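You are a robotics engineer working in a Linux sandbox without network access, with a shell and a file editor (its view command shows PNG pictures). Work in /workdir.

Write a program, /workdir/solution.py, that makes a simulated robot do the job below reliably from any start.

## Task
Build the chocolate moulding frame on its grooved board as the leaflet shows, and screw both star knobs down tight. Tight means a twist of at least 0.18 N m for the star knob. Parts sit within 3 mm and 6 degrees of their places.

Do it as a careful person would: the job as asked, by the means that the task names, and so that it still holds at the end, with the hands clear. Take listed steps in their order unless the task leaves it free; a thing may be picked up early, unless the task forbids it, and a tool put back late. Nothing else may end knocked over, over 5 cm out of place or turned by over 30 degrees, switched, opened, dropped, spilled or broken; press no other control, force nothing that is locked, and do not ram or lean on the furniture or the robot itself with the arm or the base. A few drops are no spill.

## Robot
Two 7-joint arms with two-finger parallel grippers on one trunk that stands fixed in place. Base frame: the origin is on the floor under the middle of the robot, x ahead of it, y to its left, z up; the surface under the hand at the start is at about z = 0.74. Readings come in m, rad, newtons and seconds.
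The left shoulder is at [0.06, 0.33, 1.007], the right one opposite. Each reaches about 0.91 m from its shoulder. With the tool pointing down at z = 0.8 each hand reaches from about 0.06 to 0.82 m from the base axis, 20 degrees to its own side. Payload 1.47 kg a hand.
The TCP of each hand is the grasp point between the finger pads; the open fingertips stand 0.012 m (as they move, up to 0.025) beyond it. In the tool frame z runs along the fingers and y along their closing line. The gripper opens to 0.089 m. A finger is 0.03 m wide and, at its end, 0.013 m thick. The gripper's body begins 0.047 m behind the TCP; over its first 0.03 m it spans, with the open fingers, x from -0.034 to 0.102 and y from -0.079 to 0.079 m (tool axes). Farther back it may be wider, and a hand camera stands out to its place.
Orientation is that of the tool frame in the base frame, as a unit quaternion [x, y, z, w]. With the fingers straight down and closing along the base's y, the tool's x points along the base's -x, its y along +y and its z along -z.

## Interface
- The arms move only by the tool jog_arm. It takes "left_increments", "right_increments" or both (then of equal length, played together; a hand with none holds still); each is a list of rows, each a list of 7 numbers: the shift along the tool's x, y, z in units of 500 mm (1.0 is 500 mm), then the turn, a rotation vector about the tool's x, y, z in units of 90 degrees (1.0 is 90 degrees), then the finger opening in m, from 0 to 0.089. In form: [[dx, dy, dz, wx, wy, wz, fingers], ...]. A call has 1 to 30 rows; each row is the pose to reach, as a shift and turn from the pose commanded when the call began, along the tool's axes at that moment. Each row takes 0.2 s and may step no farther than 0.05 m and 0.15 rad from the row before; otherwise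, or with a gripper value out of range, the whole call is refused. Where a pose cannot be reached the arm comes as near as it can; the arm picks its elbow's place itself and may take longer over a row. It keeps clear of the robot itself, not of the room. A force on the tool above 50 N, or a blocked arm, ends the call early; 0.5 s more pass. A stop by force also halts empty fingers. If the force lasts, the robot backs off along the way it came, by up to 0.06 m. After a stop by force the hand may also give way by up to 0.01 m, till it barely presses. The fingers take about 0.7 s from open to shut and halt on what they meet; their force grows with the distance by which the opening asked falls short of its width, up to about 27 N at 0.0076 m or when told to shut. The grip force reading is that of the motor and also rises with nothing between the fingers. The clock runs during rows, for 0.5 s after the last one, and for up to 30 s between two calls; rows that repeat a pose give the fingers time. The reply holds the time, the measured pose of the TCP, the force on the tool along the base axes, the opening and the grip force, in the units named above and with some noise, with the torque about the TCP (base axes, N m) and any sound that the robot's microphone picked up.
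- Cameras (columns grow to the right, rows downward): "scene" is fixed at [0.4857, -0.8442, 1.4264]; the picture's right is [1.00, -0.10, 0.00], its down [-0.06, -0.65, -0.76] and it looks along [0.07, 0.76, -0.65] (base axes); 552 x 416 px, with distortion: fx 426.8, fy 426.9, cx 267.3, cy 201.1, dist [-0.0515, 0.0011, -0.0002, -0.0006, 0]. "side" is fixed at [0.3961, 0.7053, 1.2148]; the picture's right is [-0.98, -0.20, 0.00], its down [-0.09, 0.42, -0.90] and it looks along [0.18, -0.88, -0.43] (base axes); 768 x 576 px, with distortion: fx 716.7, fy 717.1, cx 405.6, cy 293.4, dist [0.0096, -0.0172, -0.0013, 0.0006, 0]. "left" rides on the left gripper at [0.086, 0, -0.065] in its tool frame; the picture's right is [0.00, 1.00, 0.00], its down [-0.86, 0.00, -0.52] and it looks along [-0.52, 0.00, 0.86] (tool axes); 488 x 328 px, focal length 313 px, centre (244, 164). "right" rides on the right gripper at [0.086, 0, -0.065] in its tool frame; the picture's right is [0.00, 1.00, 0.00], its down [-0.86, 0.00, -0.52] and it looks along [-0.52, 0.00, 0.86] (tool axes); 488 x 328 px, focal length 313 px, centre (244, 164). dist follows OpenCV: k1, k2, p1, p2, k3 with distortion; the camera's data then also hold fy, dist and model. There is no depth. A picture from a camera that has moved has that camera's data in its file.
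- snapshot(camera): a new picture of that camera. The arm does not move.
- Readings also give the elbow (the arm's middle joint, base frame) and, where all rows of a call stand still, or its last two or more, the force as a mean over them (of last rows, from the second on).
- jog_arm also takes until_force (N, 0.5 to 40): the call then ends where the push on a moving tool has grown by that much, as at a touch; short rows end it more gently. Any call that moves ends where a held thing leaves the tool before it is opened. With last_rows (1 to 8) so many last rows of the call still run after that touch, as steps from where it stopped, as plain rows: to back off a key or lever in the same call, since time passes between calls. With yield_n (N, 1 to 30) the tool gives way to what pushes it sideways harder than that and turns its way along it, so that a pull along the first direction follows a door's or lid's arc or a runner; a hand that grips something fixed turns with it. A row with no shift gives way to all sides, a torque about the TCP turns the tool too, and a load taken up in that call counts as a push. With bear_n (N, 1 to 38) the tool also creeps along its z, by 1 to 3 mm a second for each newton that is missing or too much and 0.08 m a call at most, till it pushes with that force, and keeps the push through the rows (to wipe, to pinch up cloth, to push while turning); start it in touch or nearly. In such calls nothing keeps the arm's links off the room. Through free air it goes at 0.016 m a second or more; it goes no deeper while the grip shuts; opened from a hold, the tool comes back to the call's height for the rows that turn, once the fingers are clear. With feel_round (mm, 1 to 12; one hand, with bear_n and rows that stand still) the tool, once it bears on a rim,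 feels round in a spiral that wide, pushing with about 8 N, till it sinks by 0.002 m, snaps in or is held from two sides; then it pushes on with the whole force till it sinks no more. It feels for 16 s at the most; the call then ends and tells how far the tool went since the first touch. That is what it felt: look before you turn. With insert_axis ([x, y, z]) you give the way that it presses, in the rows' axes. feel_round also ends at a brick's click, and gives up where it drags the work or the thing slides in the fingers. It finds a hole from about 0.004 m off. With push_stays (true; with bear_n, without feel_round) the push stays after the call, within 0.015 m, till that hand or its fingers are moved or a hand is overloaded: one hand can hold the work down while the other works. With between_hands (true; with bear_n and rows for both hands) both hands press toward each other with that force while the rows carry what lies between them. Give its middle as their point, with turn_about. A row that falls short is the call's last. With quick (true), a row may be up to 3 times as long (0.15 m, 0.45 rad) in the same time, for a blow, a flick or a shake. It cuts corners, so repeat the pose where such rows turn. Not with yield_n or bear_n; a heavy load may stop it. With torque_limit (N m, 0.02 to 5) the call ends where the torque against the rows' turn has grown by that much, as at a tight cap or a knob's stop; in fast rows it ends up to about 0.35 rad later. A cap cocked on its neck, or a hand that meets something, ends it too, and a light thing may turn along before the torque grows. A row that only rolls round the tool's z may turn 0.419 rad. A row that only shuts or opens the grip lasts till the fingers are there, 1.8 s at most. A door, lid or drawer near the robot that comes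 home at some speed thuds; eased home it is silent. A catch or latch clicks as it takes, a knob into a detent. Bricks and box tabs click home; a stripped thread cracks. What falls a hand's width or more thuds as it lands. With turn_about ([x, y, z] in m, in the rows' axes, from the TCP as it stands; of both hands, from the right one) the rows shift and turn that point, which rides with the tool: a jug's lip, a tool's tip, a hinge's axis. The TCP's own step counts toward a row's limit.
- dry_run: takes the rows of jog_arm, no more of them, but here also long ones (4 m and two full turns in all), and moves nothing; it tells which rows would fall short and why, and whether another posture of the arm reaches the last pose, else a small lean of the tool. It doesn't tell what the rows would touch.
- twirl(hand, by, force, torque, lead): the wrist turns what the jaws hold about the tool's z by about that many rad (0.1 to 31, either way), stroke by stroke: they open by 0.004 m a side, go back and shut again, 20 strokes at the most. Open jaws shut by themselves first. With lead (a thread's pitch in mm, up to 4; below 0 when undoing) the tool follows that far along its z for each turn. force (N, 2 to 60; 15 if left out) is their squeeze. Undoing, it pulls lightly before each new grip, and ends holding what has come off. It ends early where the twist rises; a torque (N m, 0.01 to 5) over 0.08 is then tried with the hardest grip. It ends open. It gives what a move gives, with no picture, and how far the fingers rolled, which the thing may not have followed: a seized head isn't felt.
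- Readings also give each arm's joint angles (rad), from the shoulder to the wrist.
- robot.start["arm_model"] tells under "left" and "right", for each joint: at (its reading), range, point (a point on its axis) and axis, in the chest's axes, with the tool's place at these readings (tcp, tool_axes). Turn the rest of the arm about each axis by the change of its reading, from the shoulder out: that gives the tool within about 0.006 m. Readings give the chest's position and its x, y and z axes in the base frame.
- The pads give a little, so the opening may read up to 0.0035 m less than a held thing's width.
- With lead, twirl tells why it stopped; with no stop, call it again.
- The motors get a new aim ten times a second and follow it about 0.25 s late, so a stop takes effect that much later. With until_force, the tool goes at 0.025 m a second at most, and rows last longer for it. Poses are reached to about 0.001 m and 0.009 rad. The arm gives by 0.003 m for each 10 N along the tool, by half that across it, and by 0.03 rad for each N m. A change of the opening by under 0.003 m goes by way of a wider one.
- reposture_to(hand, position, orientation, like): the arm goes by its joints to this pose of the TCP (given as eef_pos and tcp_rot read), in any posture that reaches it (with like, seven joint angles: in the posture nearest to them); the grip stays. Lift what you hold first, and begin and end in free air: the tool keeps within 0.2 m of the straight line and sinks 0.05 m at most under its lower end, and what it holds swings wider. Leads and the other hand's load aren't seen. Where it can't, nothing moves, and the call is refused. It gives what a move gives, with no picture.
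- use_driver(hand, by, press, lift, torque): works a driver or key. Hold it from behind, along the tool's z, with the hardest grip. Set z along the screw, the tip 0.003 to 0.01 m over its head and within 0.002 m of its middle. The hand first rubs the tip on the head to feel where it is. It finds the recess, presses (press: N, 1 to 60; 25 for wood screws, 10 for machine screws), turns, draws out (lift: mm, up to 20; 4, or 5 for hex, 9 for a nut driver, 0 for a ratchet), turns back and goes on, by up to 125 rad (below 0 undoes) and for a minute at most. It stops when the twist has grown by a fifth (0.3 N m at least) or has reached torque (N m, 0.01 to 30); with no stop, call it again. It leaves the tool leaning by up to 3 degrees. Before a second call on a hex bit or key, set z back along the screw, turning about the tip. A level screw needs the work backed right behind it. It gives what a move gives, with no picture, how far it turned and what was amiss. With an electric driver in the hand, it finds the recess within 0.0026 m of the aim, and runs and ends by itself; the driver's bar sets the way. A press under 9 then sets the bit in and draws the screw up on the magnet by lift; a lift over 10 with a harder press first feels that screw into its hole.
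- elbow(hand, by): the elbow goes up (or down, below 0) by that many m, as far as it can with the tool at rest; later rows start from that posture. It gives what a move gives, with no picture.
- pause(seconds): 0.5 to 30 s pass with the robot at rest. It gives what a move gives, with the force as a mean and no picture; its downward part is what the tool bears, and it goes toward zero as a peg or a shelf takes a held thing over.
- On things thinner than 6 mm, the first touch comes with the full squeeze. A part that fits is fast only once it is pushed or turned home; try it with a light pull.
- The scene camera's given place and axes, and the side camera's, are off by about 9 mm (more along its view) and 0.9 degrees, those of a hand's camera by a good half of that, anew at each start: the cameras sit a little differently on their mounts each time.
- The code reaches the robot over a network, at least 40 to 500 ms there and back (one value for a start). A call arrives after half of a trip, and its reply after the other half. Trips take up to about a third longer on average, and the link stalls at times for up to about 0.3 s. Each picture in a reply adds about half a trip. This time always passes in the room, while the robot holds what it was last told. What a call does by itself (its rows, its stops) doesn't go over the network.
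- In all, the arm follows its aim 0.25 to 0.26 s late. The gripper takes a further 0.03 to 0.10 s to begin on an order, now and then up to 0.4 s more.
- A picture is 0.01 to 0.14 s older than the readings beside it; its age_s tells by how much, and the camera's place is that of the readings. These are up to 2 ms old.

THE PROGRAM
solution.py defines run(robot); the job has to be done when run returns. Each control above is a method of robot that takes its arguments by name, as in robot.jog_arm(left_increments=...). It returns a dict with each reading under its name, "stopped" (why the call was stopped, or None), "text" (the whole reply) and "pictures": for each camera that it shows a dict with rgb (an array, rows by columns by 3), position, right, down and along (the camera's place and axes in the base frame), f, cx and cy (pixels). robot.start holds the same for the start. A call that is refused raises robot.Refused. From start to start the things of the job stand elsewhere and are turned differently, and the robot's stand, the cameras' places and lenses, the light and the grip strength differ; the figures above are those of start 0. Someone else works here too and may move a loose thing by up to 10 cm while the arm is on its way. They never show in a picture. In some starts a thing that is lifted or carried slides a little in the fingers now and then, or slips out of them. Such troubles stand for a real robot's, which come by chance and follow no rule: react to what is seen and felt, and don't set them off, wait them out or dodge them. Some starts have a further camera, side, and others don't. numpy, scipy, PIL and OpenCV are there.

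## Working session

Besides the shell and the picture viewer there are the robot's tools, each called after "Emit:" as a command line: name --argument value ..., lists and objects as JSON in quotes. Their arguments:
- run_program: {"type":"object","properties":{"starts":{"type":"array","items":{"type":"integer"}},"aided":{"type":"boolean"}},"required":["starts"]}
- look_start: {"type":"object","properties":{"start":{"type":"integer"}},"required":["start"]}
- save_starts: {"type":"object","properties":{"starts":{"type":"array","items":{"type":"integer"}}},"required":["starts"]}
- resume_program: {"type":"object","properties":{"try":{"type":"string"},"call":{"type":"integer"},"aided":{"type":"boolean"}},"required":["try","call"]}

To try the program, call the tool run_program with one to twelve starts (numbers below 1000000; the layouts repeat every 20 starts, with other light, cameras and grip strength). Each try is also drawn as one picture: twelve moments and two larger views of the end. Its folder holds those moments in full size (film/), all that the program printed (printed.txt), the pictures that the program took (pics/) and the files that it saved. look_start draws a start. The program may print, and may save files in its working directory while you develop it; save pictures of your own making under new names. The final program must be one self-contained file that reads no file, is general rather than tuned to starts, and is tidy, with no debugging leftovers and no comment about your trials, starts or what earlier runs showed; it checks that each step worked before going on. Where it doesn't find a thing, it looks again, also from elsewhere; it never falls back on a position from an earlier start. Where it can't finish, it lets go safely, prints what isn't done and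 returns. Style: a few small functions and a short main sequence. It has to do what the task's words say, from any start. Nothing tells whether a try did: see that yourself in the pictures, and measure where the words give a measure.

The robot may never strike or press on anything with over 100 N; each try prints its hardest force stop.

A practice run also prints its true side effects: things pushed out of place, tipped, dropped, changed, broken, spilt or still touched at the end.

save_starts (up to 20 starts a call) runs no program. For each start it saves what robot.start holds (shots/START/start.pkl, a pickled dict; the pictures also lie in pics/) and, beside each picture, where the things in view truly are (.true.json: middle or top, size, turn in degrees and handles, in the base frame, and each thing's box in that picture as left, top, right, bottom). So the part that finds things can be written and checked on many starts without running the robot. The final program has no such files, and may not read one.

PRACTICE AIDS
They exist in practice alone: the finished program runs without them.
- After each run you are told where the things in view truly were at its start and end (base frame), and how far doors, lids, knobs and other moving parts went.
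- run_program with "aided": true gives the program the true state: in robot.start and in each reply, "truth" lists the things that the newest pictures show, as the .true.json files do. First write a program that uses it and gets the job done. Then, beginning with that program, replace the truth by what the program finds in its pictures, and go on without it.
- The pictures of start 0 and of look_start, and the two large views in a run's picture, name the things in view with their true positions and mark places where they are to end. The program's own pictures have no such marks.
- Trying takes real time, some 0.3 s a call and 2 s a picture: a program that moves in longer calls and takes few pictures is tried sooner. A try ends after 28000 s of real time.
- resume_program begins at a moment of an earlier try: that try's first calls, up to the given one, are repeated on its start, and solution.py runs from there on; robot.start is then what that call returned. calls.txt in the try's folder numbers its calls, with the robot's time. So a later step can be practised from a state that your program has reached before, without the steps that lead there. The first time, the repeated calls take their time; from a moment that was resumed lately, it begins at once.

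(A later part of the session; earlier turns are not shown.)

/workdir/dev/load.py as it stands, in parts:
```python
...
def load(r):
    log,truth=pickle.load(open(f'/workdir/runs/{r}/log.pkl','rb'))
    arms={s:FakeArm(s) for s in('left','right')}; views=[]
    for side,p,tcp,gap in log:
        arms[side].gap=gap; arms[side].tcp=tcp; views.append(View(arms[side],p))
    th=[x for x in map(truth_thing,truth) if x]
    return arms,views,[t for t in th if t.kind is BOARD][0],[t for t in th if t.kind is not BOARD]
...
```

```bash
cd /workdir && cat src/b_shapes.py && cat src/c_vision.py
```

```text
# ---------------------------------------------------------------- shapes of the parts

TABLE = 0.74
BOARD_HEIGHT = 0.028
PITCH, RAIL_OFFSET, STUD = 0.054, 0.068, 0.1315


def span(size, middle=0.0):
    return middle - size / 2, middle + size / 2


def block(x, y, z):
    """Corners of a box from its three ranges."""
    return np.array([(a, b, c) for a in x for b in y for c in z], float)


def rectangle(x, y, z):
    return np.array([(x[0], y[0], z), (x[1], y[0], z), (x[1], y[1], z), (x[0], y[1], z)])


def ring(radius, z, count=24):
    angle = np.arange(count) * 2 * np.pi / count
    return np.c_[radius * np.cos(angle), radius * np.sin(angle), np.full(count, z)]


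def line(a, b, spacing=0.003):
    """Points between two corners, each with the line's direction."""
    count = max(int(np.linalg.norm(b - a) / spacing), 1)
    return np.array([(a + (b - a) * (k + 0.5) / count, unit(b - a)) for k in range(count)])


def loop(corners, spacing=0.003):
    return np.vstack([line(a, b, spacing) for a, b in zip(corners, np.roll(corners, -1, axis=0))])


def jutting_edges(boxes, spacings):
    """Points on the convex edges of a union of boxes, spaced by the edge's axis."""
    rows = np.vstack([line(box[i], box[i + bit], spacing) for box in boxes
                      for bit, spacing in zip((4, 2, 1), spacings) for i in range(8) if not i & bit])
    around = rows[:, :1] + 1e-4 * block((-1, 1), (-1, 1), (-1, 1))
    inside = np.any([((around > b[0]) & (around < b[7])).all(2) for b in boxes], axis=0)
    return rows[inside.sum(1) <= 2]


class Kind:
    """A sort of part: x runs along it, y across it, z points up once it is in its place.

    Convex pieces make up its body and edges may form its outline. Marks are lines on its top
    with a darker side to their left.
    """

    def __init__(self, name, colour, size, pieces, edges, marks=()):
        self.name, self.colour, self.size, self.pieces = name, colour, np.array(size), pieces
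        self.edges, self.marks = edges, np.reshape(marks, (-1, 2, 3))
        self.slack = np.array([0.02, 0.02, 0.01, 0.1, 0.008 / size[0], 0.02 / size[0]])


def notched(name, colour, size, notches, depth, marks=()):
    """A bar with notches (middle, width) cut into its top, or from below if depth is negative."""
    length, thickness, height = size
    cuts = [-length / 2, *[x for middle, width in notches for x in span(width, middle)], length / 2]
    rim = np.sign(depth) * height / 2
    levels = sorted((-rim, rim - depth)), sorted((rim - depth, rim))
    boxes = [block(x, span(thickness), z) for k, x in enumerate(zip(cuts, cuts[1:]))
             for z in levels[:2 - k % 2]]
    return Kind(name, colour, size, boxes, jutting_edges(boxes, (0.004, 0.0015, 0.002)), marks)


def slat(name, colour, thickness):
    notches = [(-RAIL_OFFSET, 0.0152), (0, 0.0092), (RAIL_OFFSET, 0.0152)]
    mouths = [line(*block((middle + side * width / 2,), span(side * (thickness - 0.002)), (0.015,)), 0.0005)
              for middle, width in notches for side in (-1, 1)]
    return notched(name, colour, (0.176, thickness, 0.030), notches, 0.0137, np.vstack(mouths))


def rail(name, colour, length, thickness):
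    notches = [(k * PITCH, 0.0152 if abs(k) == 2 else 0.0092) for k in range(-2, 3)]
    return notched(name, colour, (length, thickness, 0.026), notches, -0.0137)


def grooved_board():
    """The board's frame lies in its top face."""
    x, y = span(0.316), span(0.2)
    rims = [rectangle(span(0.018 if abs(k) == 2 else 0.012, k * PITCH), span(0.1796), 0)
            for k in range(-2, 3)]
    body = [block(x, y, (-0.0235, 0))]
    return Kind("board", "board", (0.316, 0.2, 0.0), body, jutting_edges(body, [0.004] * 3),
                np.vstack([loop(r, 0.006) for r in rims + [rectangle(x, y, 0)[::-1]]]))


def star_knob():
    radius = 0.0162 + 0.0017 * np.cos(np.arange(48) * np.pi / 4)
    low, high, hub = ring(radius, 0.0, 48), ring(radius, 0.011, 48), ring(0.009, -0.012)
    lobes = [np.vstack([np.roll(rim, 4 - 8 * k, axis=0)[:9] for rim in (low, high)]
                       + [[(0, 0, 0), (0, 0, 0.012)]]) for k in range(6)]
    return Kind("star knob", "black", (0.036, 0.031, 0.024), lobes + [np.vstack([hub, ring(0.009, 0)])],
                np.vstack([loop(low), loop(high), loop(hub)]))


BOARD = grooved_board()
CROSS_SLAT, END_SLAT = slat("cross slat", "pale", 0.008), slat("end slat", "dark", 0.014)
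DIVIDING_RAIL = rail("dividing rail", "pale", 0.246, 0.008)
SIDE_RAIL = rail("side rail", "dark", 0.292, 0.014)
CLAMP_BAR = notched("clamp bar", "metal", (0.172, 0.024, 0.020), [(0, 0.154)], -0.008,
                    loop(ring(0.005, 0.010)))
KNOB = star_knob()


class Thing:
    def __init__(self, kind, frame):
        self.kind, self.frame, self.score = kind, frame, 0.0

    def solids(self):
        return [apply(self.frame, piece) for piece in self.kind.pieces]

    def lowest(self):
        return np.vstack(self.solids())[:, 2].min()

    def upright(self):
        return self.frame[2, 2] > 0.8

    def coloured(self):
        """What shows the thing's own colour: upright metal faces only mirror their surroundings."""
        if self.kind.colour != "metal":
            return self.solids()
        axis = np.argmax(abs(self.frame[2, :3]))
        heights = [piece[:, axis] * self.frame[2, axis] for piece in self.kind.pieces]
        return [solid[h > h.mean()] for solid, h in zip(self.solids(), heights)]


def fingertip(gap):
    """How far the fingertips stand beyond the TCP."""
    return float(np.interp(gap, (0.03, 0.05, 0.07, OPEN), (0.025, 0.0232, 0.019, 0.0125)))


def fingers(gap):
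    """The two fingers in the tool frame."""
    tip, inner = fingertip(gap), gap / 2
    finger = np.vstack([block(span(0.030), (inner, inner + 0.008), (tip,)),
                        block(span(0.032), (inner, inner + 0.014), (tip - 0.012,)),
                        block(span(0.034), (inner, inner + 0.028), (-0.045,))])
    return [finger, finger * (1, -1, 1)]


# ---------------------------------------------------------------- pictures

def ramp(values, zero, one):
    return np.clip((values - zero) / (one - zero), 0, 1)


def sample(image, pixels):
    pixels = np.clip(pixels, -9, 999).astype(np.float32)
    return cv2.remap(image, pixels[..., 0], pixels[..., 1], cv2.INTER_LINEAR)


def colour_maps(rgb, arm):
    """How well each pixel fits each material; the blue table gives the white balance."""
    logs = np.log(rgb + 2)
    ratios, light = logs[..., :2] - logs[..., 1:], rgb.mean(2)
    blue = (ratios.sum(2) < -0.3) & (light > 40)
    if blue.mean() > 0.15:
        arm.tints.append(np.median(ratios[blue], axis=0) - (-0.35, -0.23))
    tint = np.median(arm.tints, axis=0) if arm.tints else (0, 0)
    red, yellow = ratios[..., 0] - float(tint[0]), ratios[..., 1] - float(tint[1])
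    warmth, hue = red + yellow, red - 0.7 * yellow
    return {"table": ramp(warmth, -0.3, -0.45) * ramp(light, 10, 25),
            "board": ramp(warmth, 0.35, 0.5) * ramp(hue, -0.11, -0.07) * ramp(hue, 0.14, 0.08),
            "pale": ramp(warmth, 0.15, 0.28) * ramp(hue, -0.06, -0.1),
            "dark": ramp(warmth, 0.3, 0.45) * ramp(hue, 0.06, 0.12) * ramp(hue, 0.55, 0.4),
            "metal": ramp(abs(warmth + 0.06), 0.3, 0.18) * ramp(light, 90, 130),
            "black": np.maximum(ramp(abs(warmth), 0.38, 0.25) * ramp(light, 120, 90), ramp(light, 38, 26))}


class View:
    """A hand camera's picture with the place that it was taken from."""

    def __init__(self, arm, picture):
        self.arm, self.focal = arm, picture["f"]
        self.centre = np.array([picture["cx"], picture["cy"]]) - 0.5
        self.nominal = arm.tcp @ CAMERA
        self.nominal[:3, :3] = np.transpose([picture["right"], picture["down"], picture["along"]])
        self.rgb = cv2.GaussianBlur(picture["rgb"].astype(np.float32), (0, 0), 0.7)
        self.colours = colour_maps(self.rgb, arm)
        self.sight = np.pad(np.ones(np.subtract(self.rgb.shape[:2], 6), np.float32), 3)
        self.sight = self.without([apply(arm.tcp, finger) for finger in fingers(arm.gap)]).sight

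    @property
    def camera(self):
        return self.nominal @ pose(self.arm.mount[:3], self.arm.mount[3:])

    def project(self, points):
        camera = self.camera
        local = (points - camera[:3, 3]) @ camera[:3, :3]
        return local[..., :2] / np.maximum(local[..., 2:], 0.005) * self.focal + self.centre

    def paint(self, solids, zoom=1):
        """The mask of convex solids, zoom times as fine as the picture."""
        mask = np.zeros(np.multiply(self.sight.shape, zoom), np.uint8)
        for solid in solids:
            corners = np.floor((self.project(solid) + 0.5) * zoom).astype(np.int32)
            cv2.fillConvexPoly(mask, cv2.convexHull(corners), 1)
        return mask

    def without(self, solids):
        """The same view, blind where these solids stand."""
        view = copy.copy(self)
        view.sight = self.sight * cv2.erode(1 - self.paint(solids), np.ones((5, 5)))
        return view


# ---------------------------------------------------------------- fitting shapes to pictures

MOUNT_SLACK = np.array([0.006, 0.006, 0.008, 0.01, 0.01, 0.01])
FREE = np.array([0.02, 0.02, 0.01, 0.1, 0.05, 0.1])
FLAT = np.array([0.02, 0.02, 0.002, 0.002, 0.002, 0.1])


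def visible_lines(thing, view):
    """Points of the outline and marks in sight: model rows, pixels, outward normals, outline flags."""
    kind = thing.kind
    facing = (inv(thing.frame) @ view.camera)[2, 3] > kind.size[2] / 2
    rows = np.vstack([kind.edges, kind.marks]) if facing else kind.edges
    pixels = view.project(apply(thing.frame, rows[:, 0]))
    tangents = unit(view.project(apply(thing.frame, rows[:, 0] + 1e-4 * rows[:, 1])) - pixels)
    normals = tangents[:, ::-1] * (1, -1)
    across = pixels[:, None] + normals[:, None] * np.array([[-2.0], [-0.5], [0.5], [2.0]])
    inside = sample(view.paint(thing.coloured(), 4), across * 4 + 1.5)
    before, after = inside[:, :2].sum(1), inside[:, 2:].sum(1)
    outline = np.arange(len(rows)) < len(kind.edges)
    keep = np.where(outline, (before + after == 2) & (before != after), before + after == 4)
    keep &= sample(view.sight, across).min(1) > 0.9
    normals[outline & (before < after)] *= -1
    return rows[keep], pixels[keep], normals[keep], outline[keep]


def find_edges(thing, view, reach):
    """For each model point in sight, the edge that the picture shows within reach pixels of it."""
    rows, pixels, normals, outline = visible_lines(thing, view)
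    if not len(rows):
        return rows, pixels, normals, outline
    steps = np.arange(-reach - 2, reach + 2.1, 0.5)
    paths = pixels[:, None] + normals[:, None] * steps[:, None]
    rgb, own = sample(view.rgb, paths), sample(view.colours[thing.kind.colour], paths)
    drop = (rgb[:, 2:-6] - rgb[:, 6:-2]) * sample(view.sight, paths)[:, 4:-4, None]
    change = np.linalg.norm(drop, axis=2)
    fitting = own[:, :-8] * np.where(outline[:, None], 1 - own[:, 8:], drop.sum(2) > 0)
    peaks = (change >= cv2.dilate(change, np.ones((1, 5)))) & (change > 7)
    strength = peaks * fitting * np.sqrt(change / 12)
    best = np.argmax(strength * (1 - 0.4 * abs(steps[4:-4]) / reach), axis=1)
    return rows, pixels + normals * steps[best + 4, None], normals, strength[np.arange(len(rows)), best] > 0.3


def misfit(thing, views, edges):
    return np.concatenate([((view.project(apply(thing.frame, rows[:, 0])) - pixels) * normals).sum(1)
                           for view, (rows, pixels, normals, _) in zip(views, edges)])


def agreement(thing, views):
    """From 0 to 1: how much of the thing's outline the pictures confirm, on each of its sides."""
    edges = [find_edges(thing, view, 2) for view in views]
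    rows, _, normals, found = map(np.concatenate, zip(*edges))
    hits = found & (abs(misfit(thing, views, edges)) < 1.6)
    axes = np.vstack([np.diff(view.project(apply(thing.frame, edge[0][:, :1] + [(0, 0, 0), (1e-4, 0, 0)])), axis=1)[:, 0]
                      for view, edge in zip(views, edges)])
    left = axes[:, 0] * normals[:, 1] > axes[:, 1] * normals[:, 0]
    lengthwise, end = abs(rows[:, 1, 0]) > 0.7, thing.kind.size[0] / 2 - 0.006
    sides = (lengthwise & left, lengthwise & ~left,
             ~lengthwise & (rows[:, 0, 0] > end), ~lengthwise & (rows[:, 0, 0] < -end))
    worst = min((hits[side].sum() + 1) / (side.sum() + 2) for side in sides)
    return np.sqrt(worst * hits.sum() / (len(hits) + 5))


def align(thing, views, slack, reaches=(12, 8, 5, 3, 2), arms=()):
    """Move the thing onto its edges in the pictures, and with it the given arms' camera mounts.

    slack tells how far it may be off, along and about its own axes. Gives the agreement.
    """
    start = thing.frame
    slack = np.concatenate([slack] + [MOUNT_SLACK] * len(arms))
    values = np.concatenate([np.zeros(6)] + [arm.mount for arm in arms])

    def errors_at(values):
        thing.frame = start @ pose(values[:3], values[3:6])
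        for arm, mount in zip(arms, values[6:].reshape(-1, 6)):
            arm.mount = mount
        return misfit(thing, views, edges)

    for reach in reaches:
        edges = [find_edges(thing, view, reach) for view in views]
        found = np.concatenate([edge[3] for edge in edges])
        errors = errors_at(values)
        slopes = np.transpose([errors_at(values + 1e-5 * nudge) - errors for nudge in np.eye(len(values))]) / 1e-5
        change = np.zeros(len(values))
        for scale in np.geomspace(reach, max(reach / 4, 1), 8):
            weighted = slopes.T * found / (2 + 2 * ((errors + slopes @ change) / scale) ** 2) ** 2
            change = -np.linalg.solve(weighted @ slopes + np.diag(slack ** -2.0),
                                      weighted @ errors + values / slack ** 2)
        values = values + change
        errors_at(values)
    thing.score = agreement(thing, views)
    return thing.score


# ---------------------------------------------------------------- finding things

CELL = 0.003
GRID = np.stack(np.meshgrid(np.arange(0.12, 1.0, CELL), np.arange(-0.8, 0.7, CELL), [0.0]), -1)[:, :, 0]


def plan_map(views, colour, height):
    """The share of the views that show a colour at each cell of a level plane; steep views count most."""
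    points, total, weights = GRID + UP * height, 0, 1e-4
    for view in views:
        pixels = view.project(points)
        weight = sample(view.sight, pixels) * unit(view.camera[:3, 3] - points)[..., 2] ** 6
        total, weights = total + weight * sample(view.colours[colour], pixels), weights + weight
    return np.float32(total / weights)


def table_top(views):
    """The cells that lie on the table."""
    blue = cv2.erode(np.uint8(plan_map(views, "table", TABLE) > 0.8), np.ones((5, 5)))
    top = np.zeros_like(blue)
    if blue.any():
        cv2.fillConvexPoly(top, cv2.convexHull(cv2.findNonZero(blue)), 1)
    return cv2.dilate(top, np.ones((11, 11))) > 0


def template(kind, yaw):
    """Weights that reward a kind's footprint and punish the same colour round it."""
    half, reach = kind.size / 2, max(kind.size[1:]) / 2 + 0.012
    count = int((np.hypot(half[0], reach) + 0.025) / CELL)
    steps = CELL * np.arange(-count, count + 1)
    along = abs(np.cos(yaw) * steps + np.sin(yaw) * steps[:, None])
    across = abs(np.cos(yaw) * steps[:, None] - np.sin(yaw) * steps)
    inner, narrow = along < half[0] - 0.004, across < max(half[1] - 0.004, CELL)
    core = inner & narrow
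    ends = narrow & (abs(along - half[0] - 0.014) < 0.008)
    flanks = inner & (abs(across - reach - 0.004) < 0.004)
    return np.float32(core / core.sum() - 0.7 * ends / ends.sum() - 0.7 * flanks / flanks.sum())


def candidates(kind, views, heights, region):
    """Rough poses where the pictures show the kind's colour in its shape, best first."""
    yaws = np.arange(0, np.pi, max(0.014 / kind.size[0], 0.05))
    kernels = [template(kind, yaw) for yaw in yaws]
    best, which = np.zeros(region.shape, np.float32), np.zeros((*region.shape, 2))
    for height in heights:
        seen = plan_map(views, kind.colour, height)
        for yaw, kernel in zip(yaws, kernels):
            fit = cv2.filter2D(seen, -1, kernel, borderType=cv2.BORDER_CONSTANT) * region
            which[fit > best] = height, yaw
            best = np.maximum(best, fit)
    for _ in range(8):
        cell = np.unravel_index(np.argmax(best), best.shape)
        if best[cell] < 0.4:
            break
        frame = pose(GRID[cell] + UP * which[cell][0], UP * which[cell][1])
        offset = abs(apply(inv(frame), GRID))
        global LAST; LAST = best[cell]
        best[(offset[..., 0] < kind.size[0] / 2 + 0.01) & (offset[..., 1] < kind.size[1] / 2 + 0.014)] = 0
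        yield frame


def postures(kind):
    """The ways in which a kind can lie, as turns of its frame."""
    if kind is not KNOB:
        return [pose(turn=(k * np.pi / 2, 0, 0)) for k in (0, 1, -1, 2)]
    flat = [pose(turn=(roll, 0, 0)) @ pose(turn=UP * k * np.pi / 9) for roll in (0, np.pi) for k in range(3)]
    return flat + [pose(turn=UP * k * np.pi / 3) @ pose(turn=(1.3, 0, 0)) for k in range(6)]


def plausibility(thing):
    """Things don't sink into the table, mostly rest on it and mostly stand upright."""
    gap = thing.lowest() - TABLE
    return np.interp(gap, (-0.012, -0.004, 0.004, 0.008), (0, 1, 1, 0.92)) * (1 if thing.upright() else 0.92)


def identify(kind, frame, views):
    """The best fit of a kind near a rough level pose, whichever way up it lies."""
    def worth(view):
        offset = view.camera[:3, 3] - frame[:3, 3]
        seen = sample(view.sight, view.project(apply(frame, kind.edges[None, ::5, 0]))).mean()
        return seen * unit(offset)[2] ** 2 / np.linalg.norm(offset)

    views = sorted(views, key=worth)[-3:]
    things = [Thing(kind, frame @ turn) for turn in postures(kind)]
    for thing in things:
        thing.frame = raised(thing.frame, max(TABLE - thing.lowest(), 0))
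        thing.score = align(thing, views, kind.slack) * plausibility(thing)
    return max(things, key=lambda thing: thing.score)


def same_place(a, b):
    offset = abs(apply(inv(a.frame), b.frame[:3, 3]))
    parallel = abs(a.frame[:3, 0] @ b.frame[:3, 0]) > 0.95 or a.kind is KNOB
    return (a.kind.colour == b.kind.colour and parallel
            and offset[0] < a.kind.size[0] / 2 and np.hypot(*offset[1:]) < max(a.kind.size[1], 0.011))


def detect(kinds, views):
    """All things of these kinds that the pictures show, best fit first."""
    heights, region = TABLE + np.array([0.012, 0.026, 0.045, 0.065]), table_top(views)
    fits = []
    for kind in kinds:
        for frame in candidates(kind, views, heights, region):
            fits.append(identify(kind, frame, views)); fits[-1].rough = LAST
    things = []
    for thing in sorted(fits, key=lambda thing: -thing.score):
        if thing.score > 0.3 and not any(same_place(other, thing) or same_place(thing, other) for other in things):
            things.append(thing)
    return things
```

```bash
cd /workdir && cat dev/load.py && cat dev/exp1.py
```

```text
import pickle,glob,time,sys
for f in sorted(glob.glob('/workdir/src/*.py')): exec(compile(open(f).read(),f,'exec'))
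np.set_printoptions(precision=2,suppress=True,linewidth=200)
class FakeArm:
    def __init__(s,side): s.side=side; s.mount=np.zeros(6); s.gap=0.089; s.tints=[]
KINDS={k.name:k for k in (CROSS_SLAT,END_SLAT,DIVIDING_RAIL,SIDE_RAIL,CLAMP_BAR,KNOB)}
DATA=['007_start1','007_start17','007_start3','007_start13','006_start4','006_start15']
def truth_thing(t):
    if t['name']=='grooved board': return Thing(BOARD,pose([*t['centre'][:2],0.74+BOARD_HEIGHT],UP*np.radians(t['yaw'])))
    if t['name'] not in KINDS: return None
    return Thing(KINDS[t['name']],pose(t['centre'],UP*np.radians(t['yaw']+(90 if t['name']=='clamp bar' else 0)))@pose(turn=(np.radians(t['tilt']),0,0)))
def load(r):
    log,truth=pickle.load(open(f'/workdir/runs/{r}/log.pkl','rb'))
    arms={s:FakeArm(s) for s in('left','right')}; views=[]
    for side,p,tcp,gap in log:
        arms[side].gap=gap; arms[side].tcp=tcp; views.append(View(arms[side],p))
    th=[x for x in map(truth_thing,truth) if x]
    return arms,views,[t for t in th if t.kind is BOARD][0],[t for t in th if t.kind is not BOARD]
PAL=dict(table=(200,80,0),board=(0,110,255),pale=(0,255,255),dark=(0,0,200),metal=(255,255,255),black=(0,200,0))
def classes(v):
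    return np.clip(sum(v.colours[c][...,None]*np.array(PAL[c]) for c in PAL)*(0.4+0.6*v.sight[...,None]),0,255).astype(np.uint8)
def overlay(v,things,S=1):
    im=cv2.resize(v.rgb[...,::-1].astype(np.uint8),None,fx=S,fy=S,interpolation=cv2.INTER_CUBIC)
    for t in things:
        rows,px,n,ok=find_edges(t,v,2)
        if not len(rows): continue
        q=v.project(apply(t.frame,rows[:,0])); e=abs(((q-px)*n).sum(1))
        for p,o in zip(q,ok&(e<1.3)):
            cv2.circle(im,tuple(np.round((p+0.5)*S-0.5).astype(int).tolist()),S//2,(0,255,0) if o else (255,0,255),-1)
    return im
def sheet(ims,cols,out='/workdir/pics/m1.png'):
    ims=list(ims)+[np.zeros_like(ims[0])]*(-len(ims)%cols)
    cv2.imwrite(out,np.vstack([np.hstack(ims[i:i+cols]) for i in range(0,len(ims),cols)]))
def diff(t,u):
    d=inv(u.frame)@t.frame
    if d[0,0]<0 and t.kind is not KNOB: d=d@pose(turn=UP*np.pi)
    return np.r_[d[:3,3]*1000,np.degrees(turn_of(d))]

def run(robot):
    np.set_printoptions(precision=4,suppress=True,linewidth=200)
    L, R = Arm(robot, 'left'), Arm(robot, 'right')
    def home(a): return tool_pose([0.36, 0.45*a.sign, 1.05], 1.0*a.sign)
    for a in (L, R): a.reposture(home(a))
    T = robot.snapshot(camera='scene')['truth']
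    def get(n): return [t for t in T if t['name']==n]
    b = get('grooved board')[0]
    B = pose([*b['centre'][:2],0.769], UP*np.radians(b['yaw']))
    byaw = np.radians(b['yaw'])
    def settle(a,g):
        a.move(g)
        for _ in range(4):
            d,an=a.error(g)
            if d<0.0005 and an<0.006: break
            s=inv(a.tcp)@g
            a.play([a.tcp@pose(0.6*s[:3,3],0.6*turn_of(s))]*2)
    def carry(a, t, yaw0, off, depth, dest, yaw1, size, opening):
        top=t['foot_top_z'][1]
        y0=a.sign*((a.sign*yaw0-1.2)%np.pi+1.2)
        y1=a.sign*((a.sign*yaw1-1.2)%np.pi+1.2)
        g=tool_pose([*t['centre'][:2],top-depth+0.024],y0)@pose((off,0,0))
        h=tool_pose([*dest[:2],dest[2]-depth+0.024],y1)@pose((off,0,0))
        a.opening=opening
        a.move(raised(g,0.1)); settle(a,raised(g,0.035))
        a.move(g,step=0.004,until_force=6); print('down',a.error(g),a.reply['stopped'])
        a.grip(0.0); print(t['name'],'gap',a.gap,a.reply[a.side+'_gripper_force'],a.force)
        a.move(raised(g,0.04),step=0.008); a.move(raised(g,0.13)); print('up',a.gap,a.force,a.reply[a.side+'_torque'])
        robot.snapshot(camera=a.side)
        a.move(raised(h,0.09)); settle(a,raised(h,0.03))
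        robot.snapshot(camera=a.side)
        a.move(raised(h,-0.004),step=0.003,until_force=6)
        print('placed',a.tcp[:3,3]-h[:3,3],a.force,a.reply[a.side+'_torque'],a.reply['stopped'],a.reply['time'])
        return h
    def release(a,h,opening):
        a.grip(opening); a.move(raised(h,0.1)); r=robot.snapshot(camera=a.side)
    for t,k in zip(get('cross slat')+get('end slat'),(1,0,-1,2,-2)):
        w=t['size'][1]+0.02
        h=carry(L,t,np.radians(t['yaw']),-0.032,0.02,apply(B,(k*PITCH,0,0.026)),byaw+np.pi/2,None,w)
        release(L,h,w-0.008)
    L.move(home(L))
    for t,k in zip(get('dividing rail')+get('side rail'),(0,1,-1)):
        w=t['size'][1]+0.02
        h=carry(R,t,np.radians(t['yaw']),-0.027,0.02,apply(B,(0,k*0.068,0.026)),byaw,None,w)
        release(R,h,w-0.008)
    for t,k in zip(get('clamp bar'),(1,-1)):
        h=carry(R,t,np.radians(t['yaw']+90),0,0.009,apply(B,(k*STUD,0,0.038)),byaw+np.pi/2,None,0.044)
        release(R,h,0.034)
    for t,k in zip(get('star knob'),(1,-1)):
        h=carry(R,t,np.radians(t['yaw']),0,0.012,apply(B,(k*STUD,0,0.069)),byaw+np.pi/2,None,0.055)
        robot.snapshot(camera='right')
        for i in range(3):
            r=R.read(robot.twirl(hand='right',by=25,lead=1.25,torque=0.3)); print(r['text']); print(R.tcp[:3,3]-h[:3,3])
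            if r['stopped']: break
        release(R,R.tcp,0.055)
    R.move(home(R))
    print(' '*1500)
```

View /workdir/start0/pics/000_scene.png

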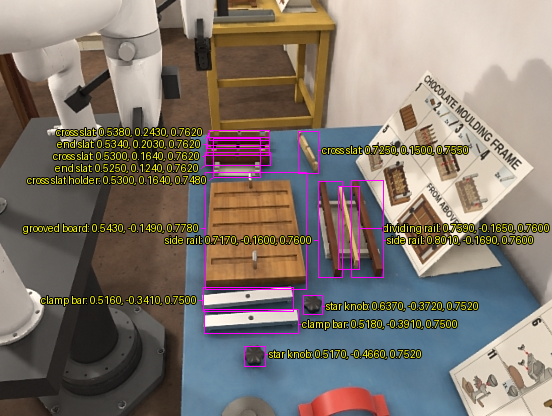

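```bash
cd /workdir && ls runs runs/008_start6 runs/008_start6/pics | head -120; cat dev/t5.py dev/exp2.py dev/lay.py
```

```text
runs:
002_start4
003_start4
004_start4
005_start17
006_start1
006_start15
006_start17
006_start4
007_start1
007_start13
007_start17
007_start3
008_start6
009_start1
009_start17

runs/008_start6:
calls.txt
film
film.png
pics
printed.txt
solution.py

runs/008_start6/pics:
000_left.json
000_left.png
000_right.json
000_right.png
000_scene.json
000_scene.png
000_side.json
000_side.png
004_scene.json
004_scene.png
018_left.json
018_left.png
026_left.json
026_left.png
031_left.json
031_left.png
043_left.json
043_left.png
052_left.json
052_left.png
057_left.json
057_left.png
071_left.json
071_left.png
079_left.json
079_left.png
084_left.json
084_left.png
094_left.json
094_left.png
101_left.json
101_left.png
106_left.json
106_left.png
119_left.json
119_left.png
127_left.json
127_left.png
132_left.json
132_left.png
146_right.json
146_right.png
151_right.json
151_right.png
156_right.json
156_right.png
168_right.json
168_right.png
176_right.json
176_right.png
180_right.json
180_right.png
189_right.json
189_right.png
196_right.json
196_right.png
200_right.json
200_right.png
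209_right.json
209_right.png
217_right.json
217_right.png
221_right.json
221_right.png
233_right.json
233_right.png
241_right.json
241_right.png
245_right.json
245_right.png
256_right.json
256_right.png
264_right.json
264_right.png
266_right.json
266_right.png
275_right.json
275_right.png
286_right.json
286_right.png
293_right.json
293_right.png
295_right.json
295_right.png
304_right.json
304_right.png
exec(open('dev/load.py').read())
for r in (DATA if len(sys.argv)<2 else [DATA[int(k)] for k in sys.argv[1]]):
    arms,views,board,th=load(r); t0=time.time()
    survey=views[:4]+views[8:12]
    b=Thing(BOARD,next(candidates(BOARD,survey,[0.768],table_top(survey)))); print(r,diff(b,board))
    align(b,views[4:8]+views[12:],FLAT,(24,16,10,6,4,3,2,2),list(arms.values())); print('  board',round(b.score,2),diff(b,board),round(time.time()-t0,1))
    found=detect(KINDS.values(),views); left=list(th)
    for u in found:
        m=[t for t in th if t.kind is u.kind and np.linalg.norm(t.frame[:3,3]-u.frame[:3,3])<0.015]
        print('   ',u.kind.name,round(u.score,2),round(float(u.rough),2),diff(u,m[0]) if m else f'FALSE {u.frame[:3,3]*1000}')
        if m and m[0] in left: left.remove(m[0])
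    print('   missed',[(t.kind.name,t.frame[:3,3]) for t in left],round(time.time()-t0,1))

def run(robot):
    np.set_printoptions(precision=4,suppress=True,linewidth=200)
    L, R = Arm(robot, 'left'), Arm(robot, 'right')
    def home(a): return tool_pose([0.36, 0.45*a.sign, 1.05], 1.0*a.sign)
    for a in (L, R): a.reposture(home(a))
    T = robot.snapshot(camera='scene')['truth']
    def get(n): return [t for t in T if t['name']==n]
    def settle(a,g):
        a.move(g)
        for _ in range(4):
            d,an=a.error(g)
            if d<0.0005 and an<0.006: break
            s=inv(a.tcp)@g
            a.play([a.tcp@pose(0.6*s[:3,3],0.6*turn_of(s))]*2)
    def say(w,a): print(w,a.tcp[:3,3],a.gap,a.reply[a.side+'_gripper_force'],a.force,a.reply[a.side+'_torque'],a.reply['stopped'])
    def tr():
        for t in robot.snapshot(camera='right')['truth']:
            if 'rail' in t['name']: print('   ',t['name'],t['centre'],t['yaw'],t['tilt'],t['foot_top_z'])
    t=max(get('side rail'),key=lambda t:t['centre'][0])
    P=pose(t['centre'],UP*np.radians(t['yaw']%180-180))
    a=R
    lying=t['tilt']>45
    for lean in np.arange(0,0.5,0.01):
        top=pose((0,0,0.004 if lying else 0.003))
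        g=P@top@pose(turn=(lean,0,0))@FINGERS_DOWN@pose((0.027,0,-0.016 if lying else -0.014))
        if a.stretch(g)<0.643: break
    print('lean',lean,g,a.angles(g))
    back=lambda d: g@pose((0,0,-d))
    a.opening=0.05 if lying else 0.036
    a.move(back(0.08)); print(a.error(back(0.08))); tr(); settle(a,back(0.04))
    a.move(g,step=0.004,until_force=6); print('down',a.error(g)); say('down',a); tr()
    for o in ((0.03,0.026,0.022,0) if lying else (0.022,0.018,0.015,0.012,0.0)):
        a.grip(o); say(o,a)
    tr()
    a.move(back(0.02),step=0.004); say('up',a); tr()
    a.move(raised(back(0.06),0.04),step=0.01); say('up',a); tr()
    if lying:
        hold=inv(a.tcp)@P
        hold=inv(FINGERS_DOWN@pose((0.027,0,-0.020)))   # frame with z up as it lay
        for flip in (0,np.pi):
          M=pose((0.45,0,0.98))@pose(turn=(np.pi/4,0,0))@pose(turn=UP*flip)
          print(flip,a.angles(M@inv(hold)))
        M=pose((0.45,0,0.98))@pose(turn=(np.pi/4,0,0))
        ga=M@inv(hold); a.move(tool_pose([0.45,-0.2,1.0],-1.57)); a.move(ga); print('A',a.error(ga),a.reply['right_joint angles']); tr()
        gb=M@pose(turn=(-np.pi/2,0,0))@pose((0.06,0,0.017))@pose(turn=UP*np.pi)@FINGERS_DOWN
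        L.opening=0.036
        L.move(gb@pose((0,0,-0.12))); print('B',L.error(gb@pose((0,0,-0.12))),L.reply['left_joint angles']); robot.snapshot(camera='left')
        settle(L,gb@pose((0,0,-0.04))); robot.snapshot(camera='left')
        L.move(gb,step=0.004,until_force=5); print('B',L.error(gb)); say('B',L); robot.snapshot(camera='scene')
        L.grip(0); say('B',L); R.grip(0.05); say('A',R); R.move(ga@pose((0,0,-0.1))); say('B',L); robot.snapshot(camera='left')
    print(' '*1500)
import json,glob,pickle
for s in range(20):
    th={}
    for f in glob.glob(f'shots/{s}/pics/*.true.json'):
        for t in json.load(open(f))['things']:
            th[(t['name'],tuple(t['centre']))]=t
    d=pickle.load(open(f'shots/{s}/start.pkl','rb'))
    print('== start',s,list(d['pictures']),d['left_eef_pos'],d['right_eef_pos'],d['chest position'],d['chest axes'][0], {k:(p['rgb'].shape,p['f']) for k,p in d['pictures'].items()})
    for k,t in sorted(th.items()):
        print('   ',t['name'],t['centre'],t['size'],t['yaw'],t['tilt'],t['foot_top_z'],{a:b for a,b in t.items() if a not in('name','centre','size','yaw','tilt','foot_top_z','box')} or '')
```

```bash
cd /workdir && cat dev/mont.py && python3 dev/mont.py pics/m1.png 3 1 runs/008_start6/pics/{018_left,026_left,031_left,146_right,151_right,156_right,209_right,217_right,221_right,256_right,264_right,275_right}.png; cat runs/008_start6/calls.txt | tail -3; cat runs/008_start6/printed.txt | head -70
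```

```text
import cv2,numpy as np,sys
def mont(files,out,cols,w=None):
    ims=[cv2.imread(f) for f in files]
    ims=[i for i in ims if i is not None]
    H=max(i.shape[0] for i in ims);W=max(i.shape[1] for i in ims)
    rows=(len(ims)+cols-1)//cols
    M=np.zeros((rows*H,cols*W,3),np.uint8)
    for k,i in enumerate(ims):
        M[k//cols*H:k//cols*H+i.shape[0],k%cols*W:k%cols*W+i.shape[1]]=i
    if w: M=cv2.resize(M,None,fx=w,fy=w,interpolation=cv2.INTER_CUBIC if w>1 else cv2.INTER_AREA)
    cv2.imwrite(out,M)
if __name__=='__main__':
    mont(sys.argv[4:],sys.argv[1],int(sys.argv[2]),float(sys.argv[3]))
259 703.7 s jog_arm
260 703.9 s snapshot
261 708.1 s jog_arm
down (np.float64(0.001595413447264074), np.float64(0.007505635295586455)) None
cross slat gap 0.008 27.8 [-0.1  0.6 -0.2]
up 0.008 [-0.5 -0.1 -0.5] [0.03, 0.02, -0.03]
placed [-0.0002 -0.0004  0.0014] [-0.7 -0.7  1.1] [0.03, 0.04, 0.03] stopped in row 13 (left hand): the force on the tool changed by as much as was asked; the commanded pose now lies on the row's line, as far along as the tool got 35.9
down (np.float64(0.001268403524385957), np.float64(0.004473467010355301)) None
cross slat gap 0.008 28.0 [ 0.5 -0.3 -0.2]
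up 0.008 [-0.2  0.4 -0.3] [-0.02, 0.01, 0.0]
placed [-0.0008  0.0002  0.0026] [ 0.   0.1 -0.7] [-0.03, 0.04, -0.05] stopped in row 13 (left hand): the force on the tool changed by as much as was asked; the commanded pose now lies on the row's line, as far along as the tool got 69.0
down (np.float64(0.0010017433895487956), np.float64(0.004393752037720562)) None
cross slat gap 0.0078 28.0 [ 0.2 -0.4  0.7]
up 0.0078 [-0.1 -0.7  0. ] [-0.03, 0.02, -0.02]
placed [-0.0006 -0.0003 -0.001 ] [-0.2 -0.4 -0.1] [0.03, 0.08, -0.01] stopped in row 12 (left hand): the force on the tool changed by as much as was asked; the commanded pose now lies on the row's line, as far along as the tool got 102.7
down (np.float64(0.00027395836321165783), np.float64(0.005341725817137477)) None
end slat gap 0.0138 27.4 [ 0.7 -0.1  0.2]
up 0.0138 [ 0.  -0.4 -0.8] [-0.05, 0.0, 0.02]
placed [ 0.0004 -0.0004 -0.0007] [ 0.2  0.1 -0.1] [0.0, -0.01, 0.04] stopped in row 13 (left hand): the force on the tool changed by as much as was asked; the commanded pose now lies on the row's line, as far along as the tool got 131.1
down (np.float64(0.0009853048924654178), np.float64(0.006050449333889156)) None
end slat gap 0.0138 27.6 [-0.2  0.1  0.1]
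up 0.0138 [ 0.7  0.5 -0.6] [0.01, -0.03, 0.02]
placed [-0.001   0.0001 -0.0008] [-0.2 -0.3  0.7] [-0.04, 0.04, -0.05] stopped in row 12 (left hand): the force on the tool changed by as much as was asked; the commanded pose now lies on the row's line, as far along as the tool got 163.4
down (np.float64(0.001153176547079741), np.float64(0.0044744357719849704)) None
dividing rail gap 0.008 27.6 [0.2 0.4 0.4]
up 0.008 [-0.4  0.5 -0.3] [0.01, 0.01, 0.01]
placed [ 0.0007 -0.0001  0.014 ] [ 0.2 -0.3 -0.1] [0.0, 0.04, 0.02] stopped in row 8 (right hand): the force on the tool changed by as much as was asked; the commanded pose now lies on the row's line, as far along as the tool got 197.5
down (np.float64(0.0010332543790174393), np.float64(0.00632779711649559)) None
side rail gap 0.014 28.3 [-0.6 -0.5  0.2]
up 0.014 [-1.2 -0.9 -0.5] [-0.05, 0.03, 0.0]
placed [ 0.0002 -0.0004  0.0105] [ 0.6  0.6 -0.5] [-0.02, -0.03, -0.01] stopped in row 9 (right hand): the force on the tool changed by as much as was asked; the commanded pose now lies on the row's line, as far along as the tool got 227.2
down (np.float64(0.0004963571421766085), np.float64(0.006327797116495421)) None
side rail gap 0.0139 28.2 [-0.2 -0.1  0.2]
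up 0.0139 [ 0.3  0.1 -0.4] [-0.04, 0.01, -0.02]
placed [ 0.0004 -0.0001 -0.0007] [-1.2 -0.8 -0.1] [-0.15, 0.0, 0.02] stopped in row 13 (right hand): the force on the tool changed by as much as was asked; the commanded pose now lies on the row's line, as far along as the tool got 254.2
down (np.float64(0.00177200451466693), np.float64(0.0063887415768771145)) None
clamp bar gap 0.0238 27.4 [ 0.7 -0.2  0.4]
up 0.0238 [ 0.5 -0.4 -0.6] [-0.02, 0.0, 0.02]
placed [ 0.0004  0.     -0.0012] [0.7 0.3 1.6] [0.03, -0.05, 0.0] stopped in row 13 (right hand): the force on the tool changed by as much as was asked; the commanded pose now lies on the row's line, as far along as the tool got 283.2
down (np.float64(0.001029563014098586), np.float64(0.0011877291297008508)) None
clamp bar gap 0.0241 27.6 [0.5 0.  0.9]
up 0.0241 [-0.2 -0.6 -2.4] [-0.01, -0.01, 0.02]
placed [ 0.0003 -0.001   0.0189] [-0.3 -1.1 -1.5] [0.02, 0.01, 0.0] stopped in row 6 (right hand): the force on the tool changed by as much as was asked; the commanded pose now lies on the row's line, as far along as the tool got 314.6
down (np.float64(0.0006164414002968073), np.float64(0.0021896777195975583)) None
star knob gap 0.0307 27.3 [0.5 0.  0.1]
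up 0.0307 [-0.5 -0.6 -1. ] [0.04, 0.02, -0.01]
placed [-0.0003  0.0004  0.0002] [0.3 0.  0.1] [0.01, 0.03, 0.02] stopped in row 13 (right hand): the force on the tool changed by as much as was asked; the commanded pose now lies on the row's line, as far along as the tool got 347.3
time: 411.4
left_eef_pos: [0.3596, 0.4486, 1.0507]
left_tcp_rot: [-0.481, 0.877, 0.003, -0.001]
left_wrist_force: [0.1, 0.8, 0.2]
left_mean force: [-0.18, 0.19, -0.2]
left_torque: [-0.02, -0.02, 0.0]
left_finger_gap: 0.0268
left_gripper_force: 0.2
left_joint angles: [-1.843, 1.326, 2.334, 2.187, -0.876, 1.997, -1.543]
left_elbow: [0.0229, 0.6074, 1.1149]
right_eef_pos: [0.4864, -0.2302, 0.8473]
right_tcp_rot: [-0.362, 0.932, -0.002, -0.002]
right_wrist_force: [-0.1, 0.0, -0.3]
right_mean force: [-0.17, 0.06, 0.12]
right_torque: [-0.02, 0.04, 0.01]
right_finger_gap: 0.0457
right_gripper_force: 0.1
right_joint angles: [0.12, 0.077, 0.112, 2.327, -0.017, 0.742, 2.646]
right_elbow: [0.1342, -0.3133, 1.2918]
chest position: [0.0, -0.0, 1.007]
chest axes: [[1.0, 0.0, 0.0], [0.0, 1.0, 0.0], [0.0, 0.0, 1.0]]
fingers rolled: 18.151
strokes: 7
[-0.0005  0.0016 -0.0027]
time: 473.3
left_eef_pos: [0.3596, 0.4486, 1.0507]
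```

View /workdir/pics/m1.png

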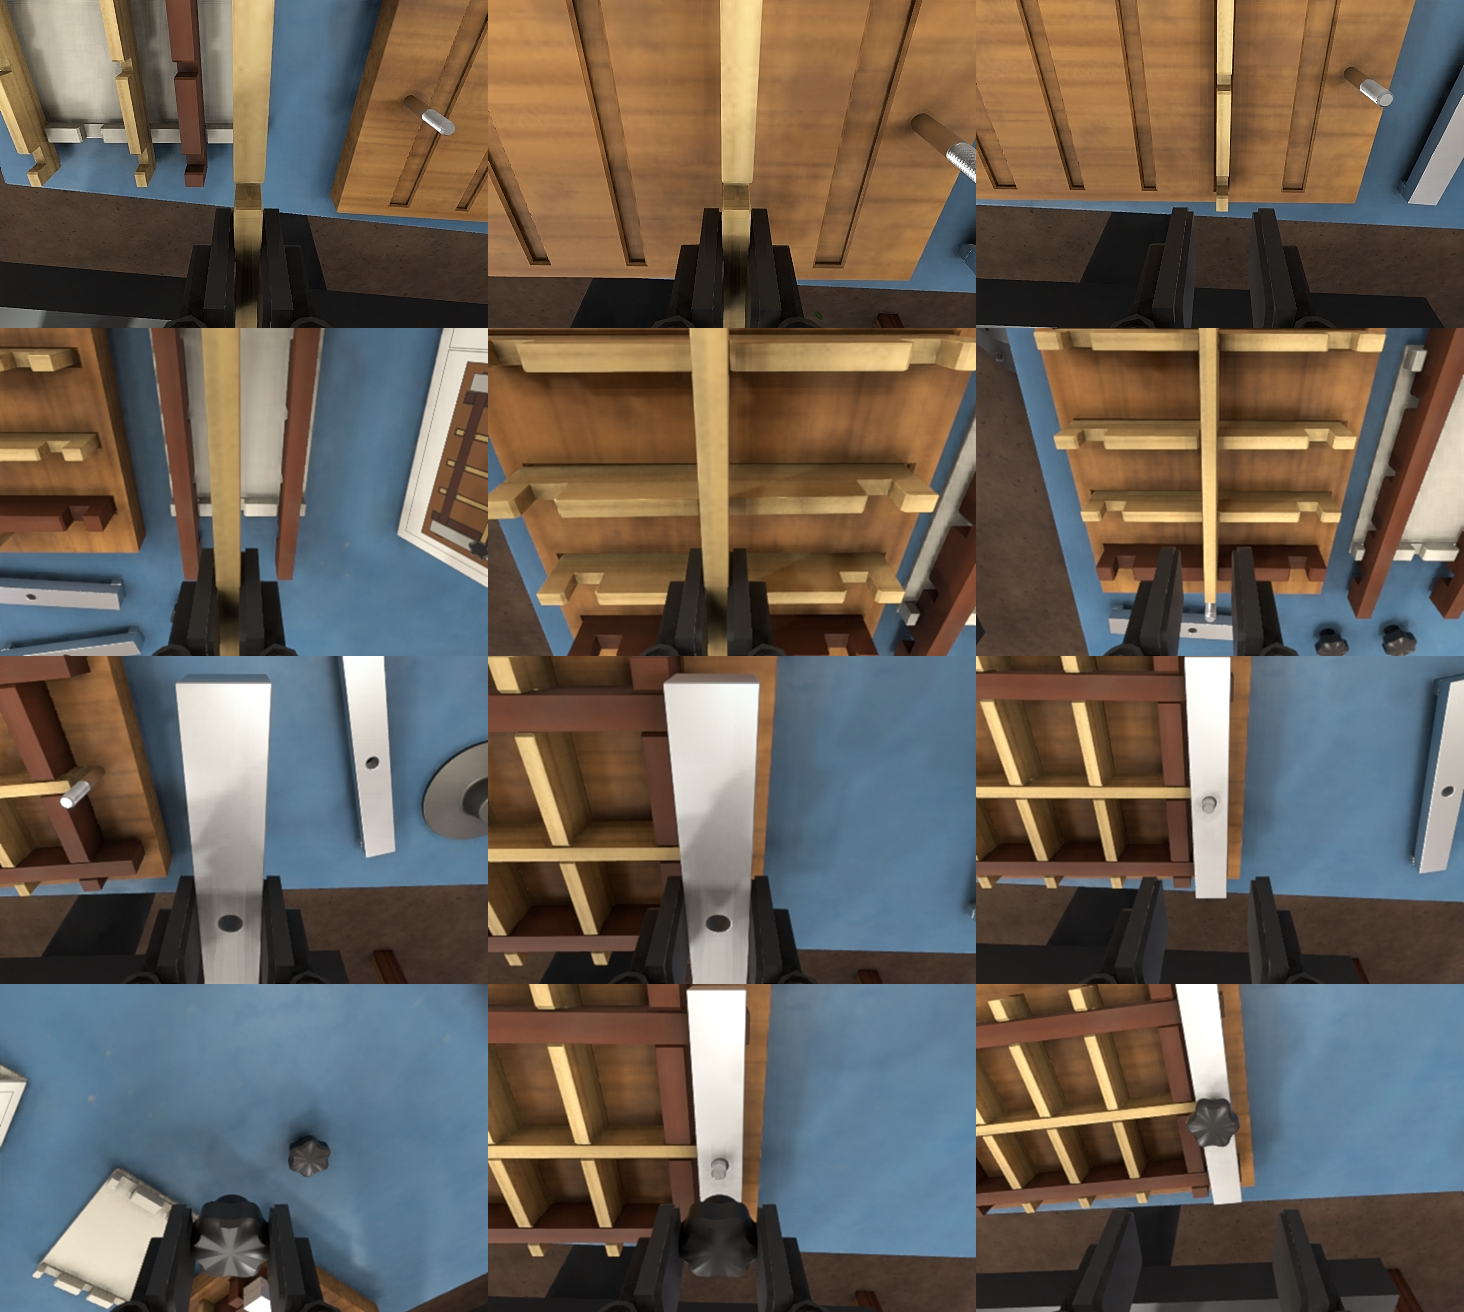

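```bash
cd /workdir && cat > dev/tall.py <<'E'
import json,glob,numpy as np,collections
P=('cross slat','end slat','dividing rail','side rail','clamp bar','star knob','grooved board')
H=collections.defaultdict(list)
for s in range(20):
    th={}
    for f in glob.glob(f'shots/{s}/pics/*.true.json'):
        for t in json.load(open(f))['things']: th[(t['name'],tuple(t['centre']))]=t
    parts=[t for t in th.values() if t['name'] in P]
    for t in th.values():
        if t['name'] not in P:
            d=min(np.hypot(*(np.array(t['centre'])-p['centre'])[:2]) for p in parts)
            H[t['name']].append((t['foot_top_z'][1],round(d,3),t['size']))
    print(s,len(parts),end='; ')
print()
for k,v in H.items(): print(k,len(v),max(x[0] for x in v),min(x[1] for x in v),v[0][2])
E
python3 dev/tall.py; python3 dev/mont.py pics/m1.png 4 0.8 shots/{1,3,5,9,10,12,15,19}/pics/000_scene.png
```

```text
0 13; 1 13; 2 13; 3 13; 4 13; 5 13; 6 13; 7 13; 8 13; 9 13; 10 13; 11 13; 12 13; 13 13; 14 13; 15 13; 16 13; 17 13; 18 13; 19 13; 
cross slat holder 20 0.756 0.0 [0.19, 0.126, 0.016]
grinding disc 15 0.767 0.084 [0.09, 0.09, 0.027]
splash hood 7 0.796 0.123 [0.034, 0.138, 0.056]
long rail holder 8 0.756 0.0 [0.116, 0.178, 0.016]
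leaflet 2 1.005 0.162 [0.42, 0.193, 0.265]
```

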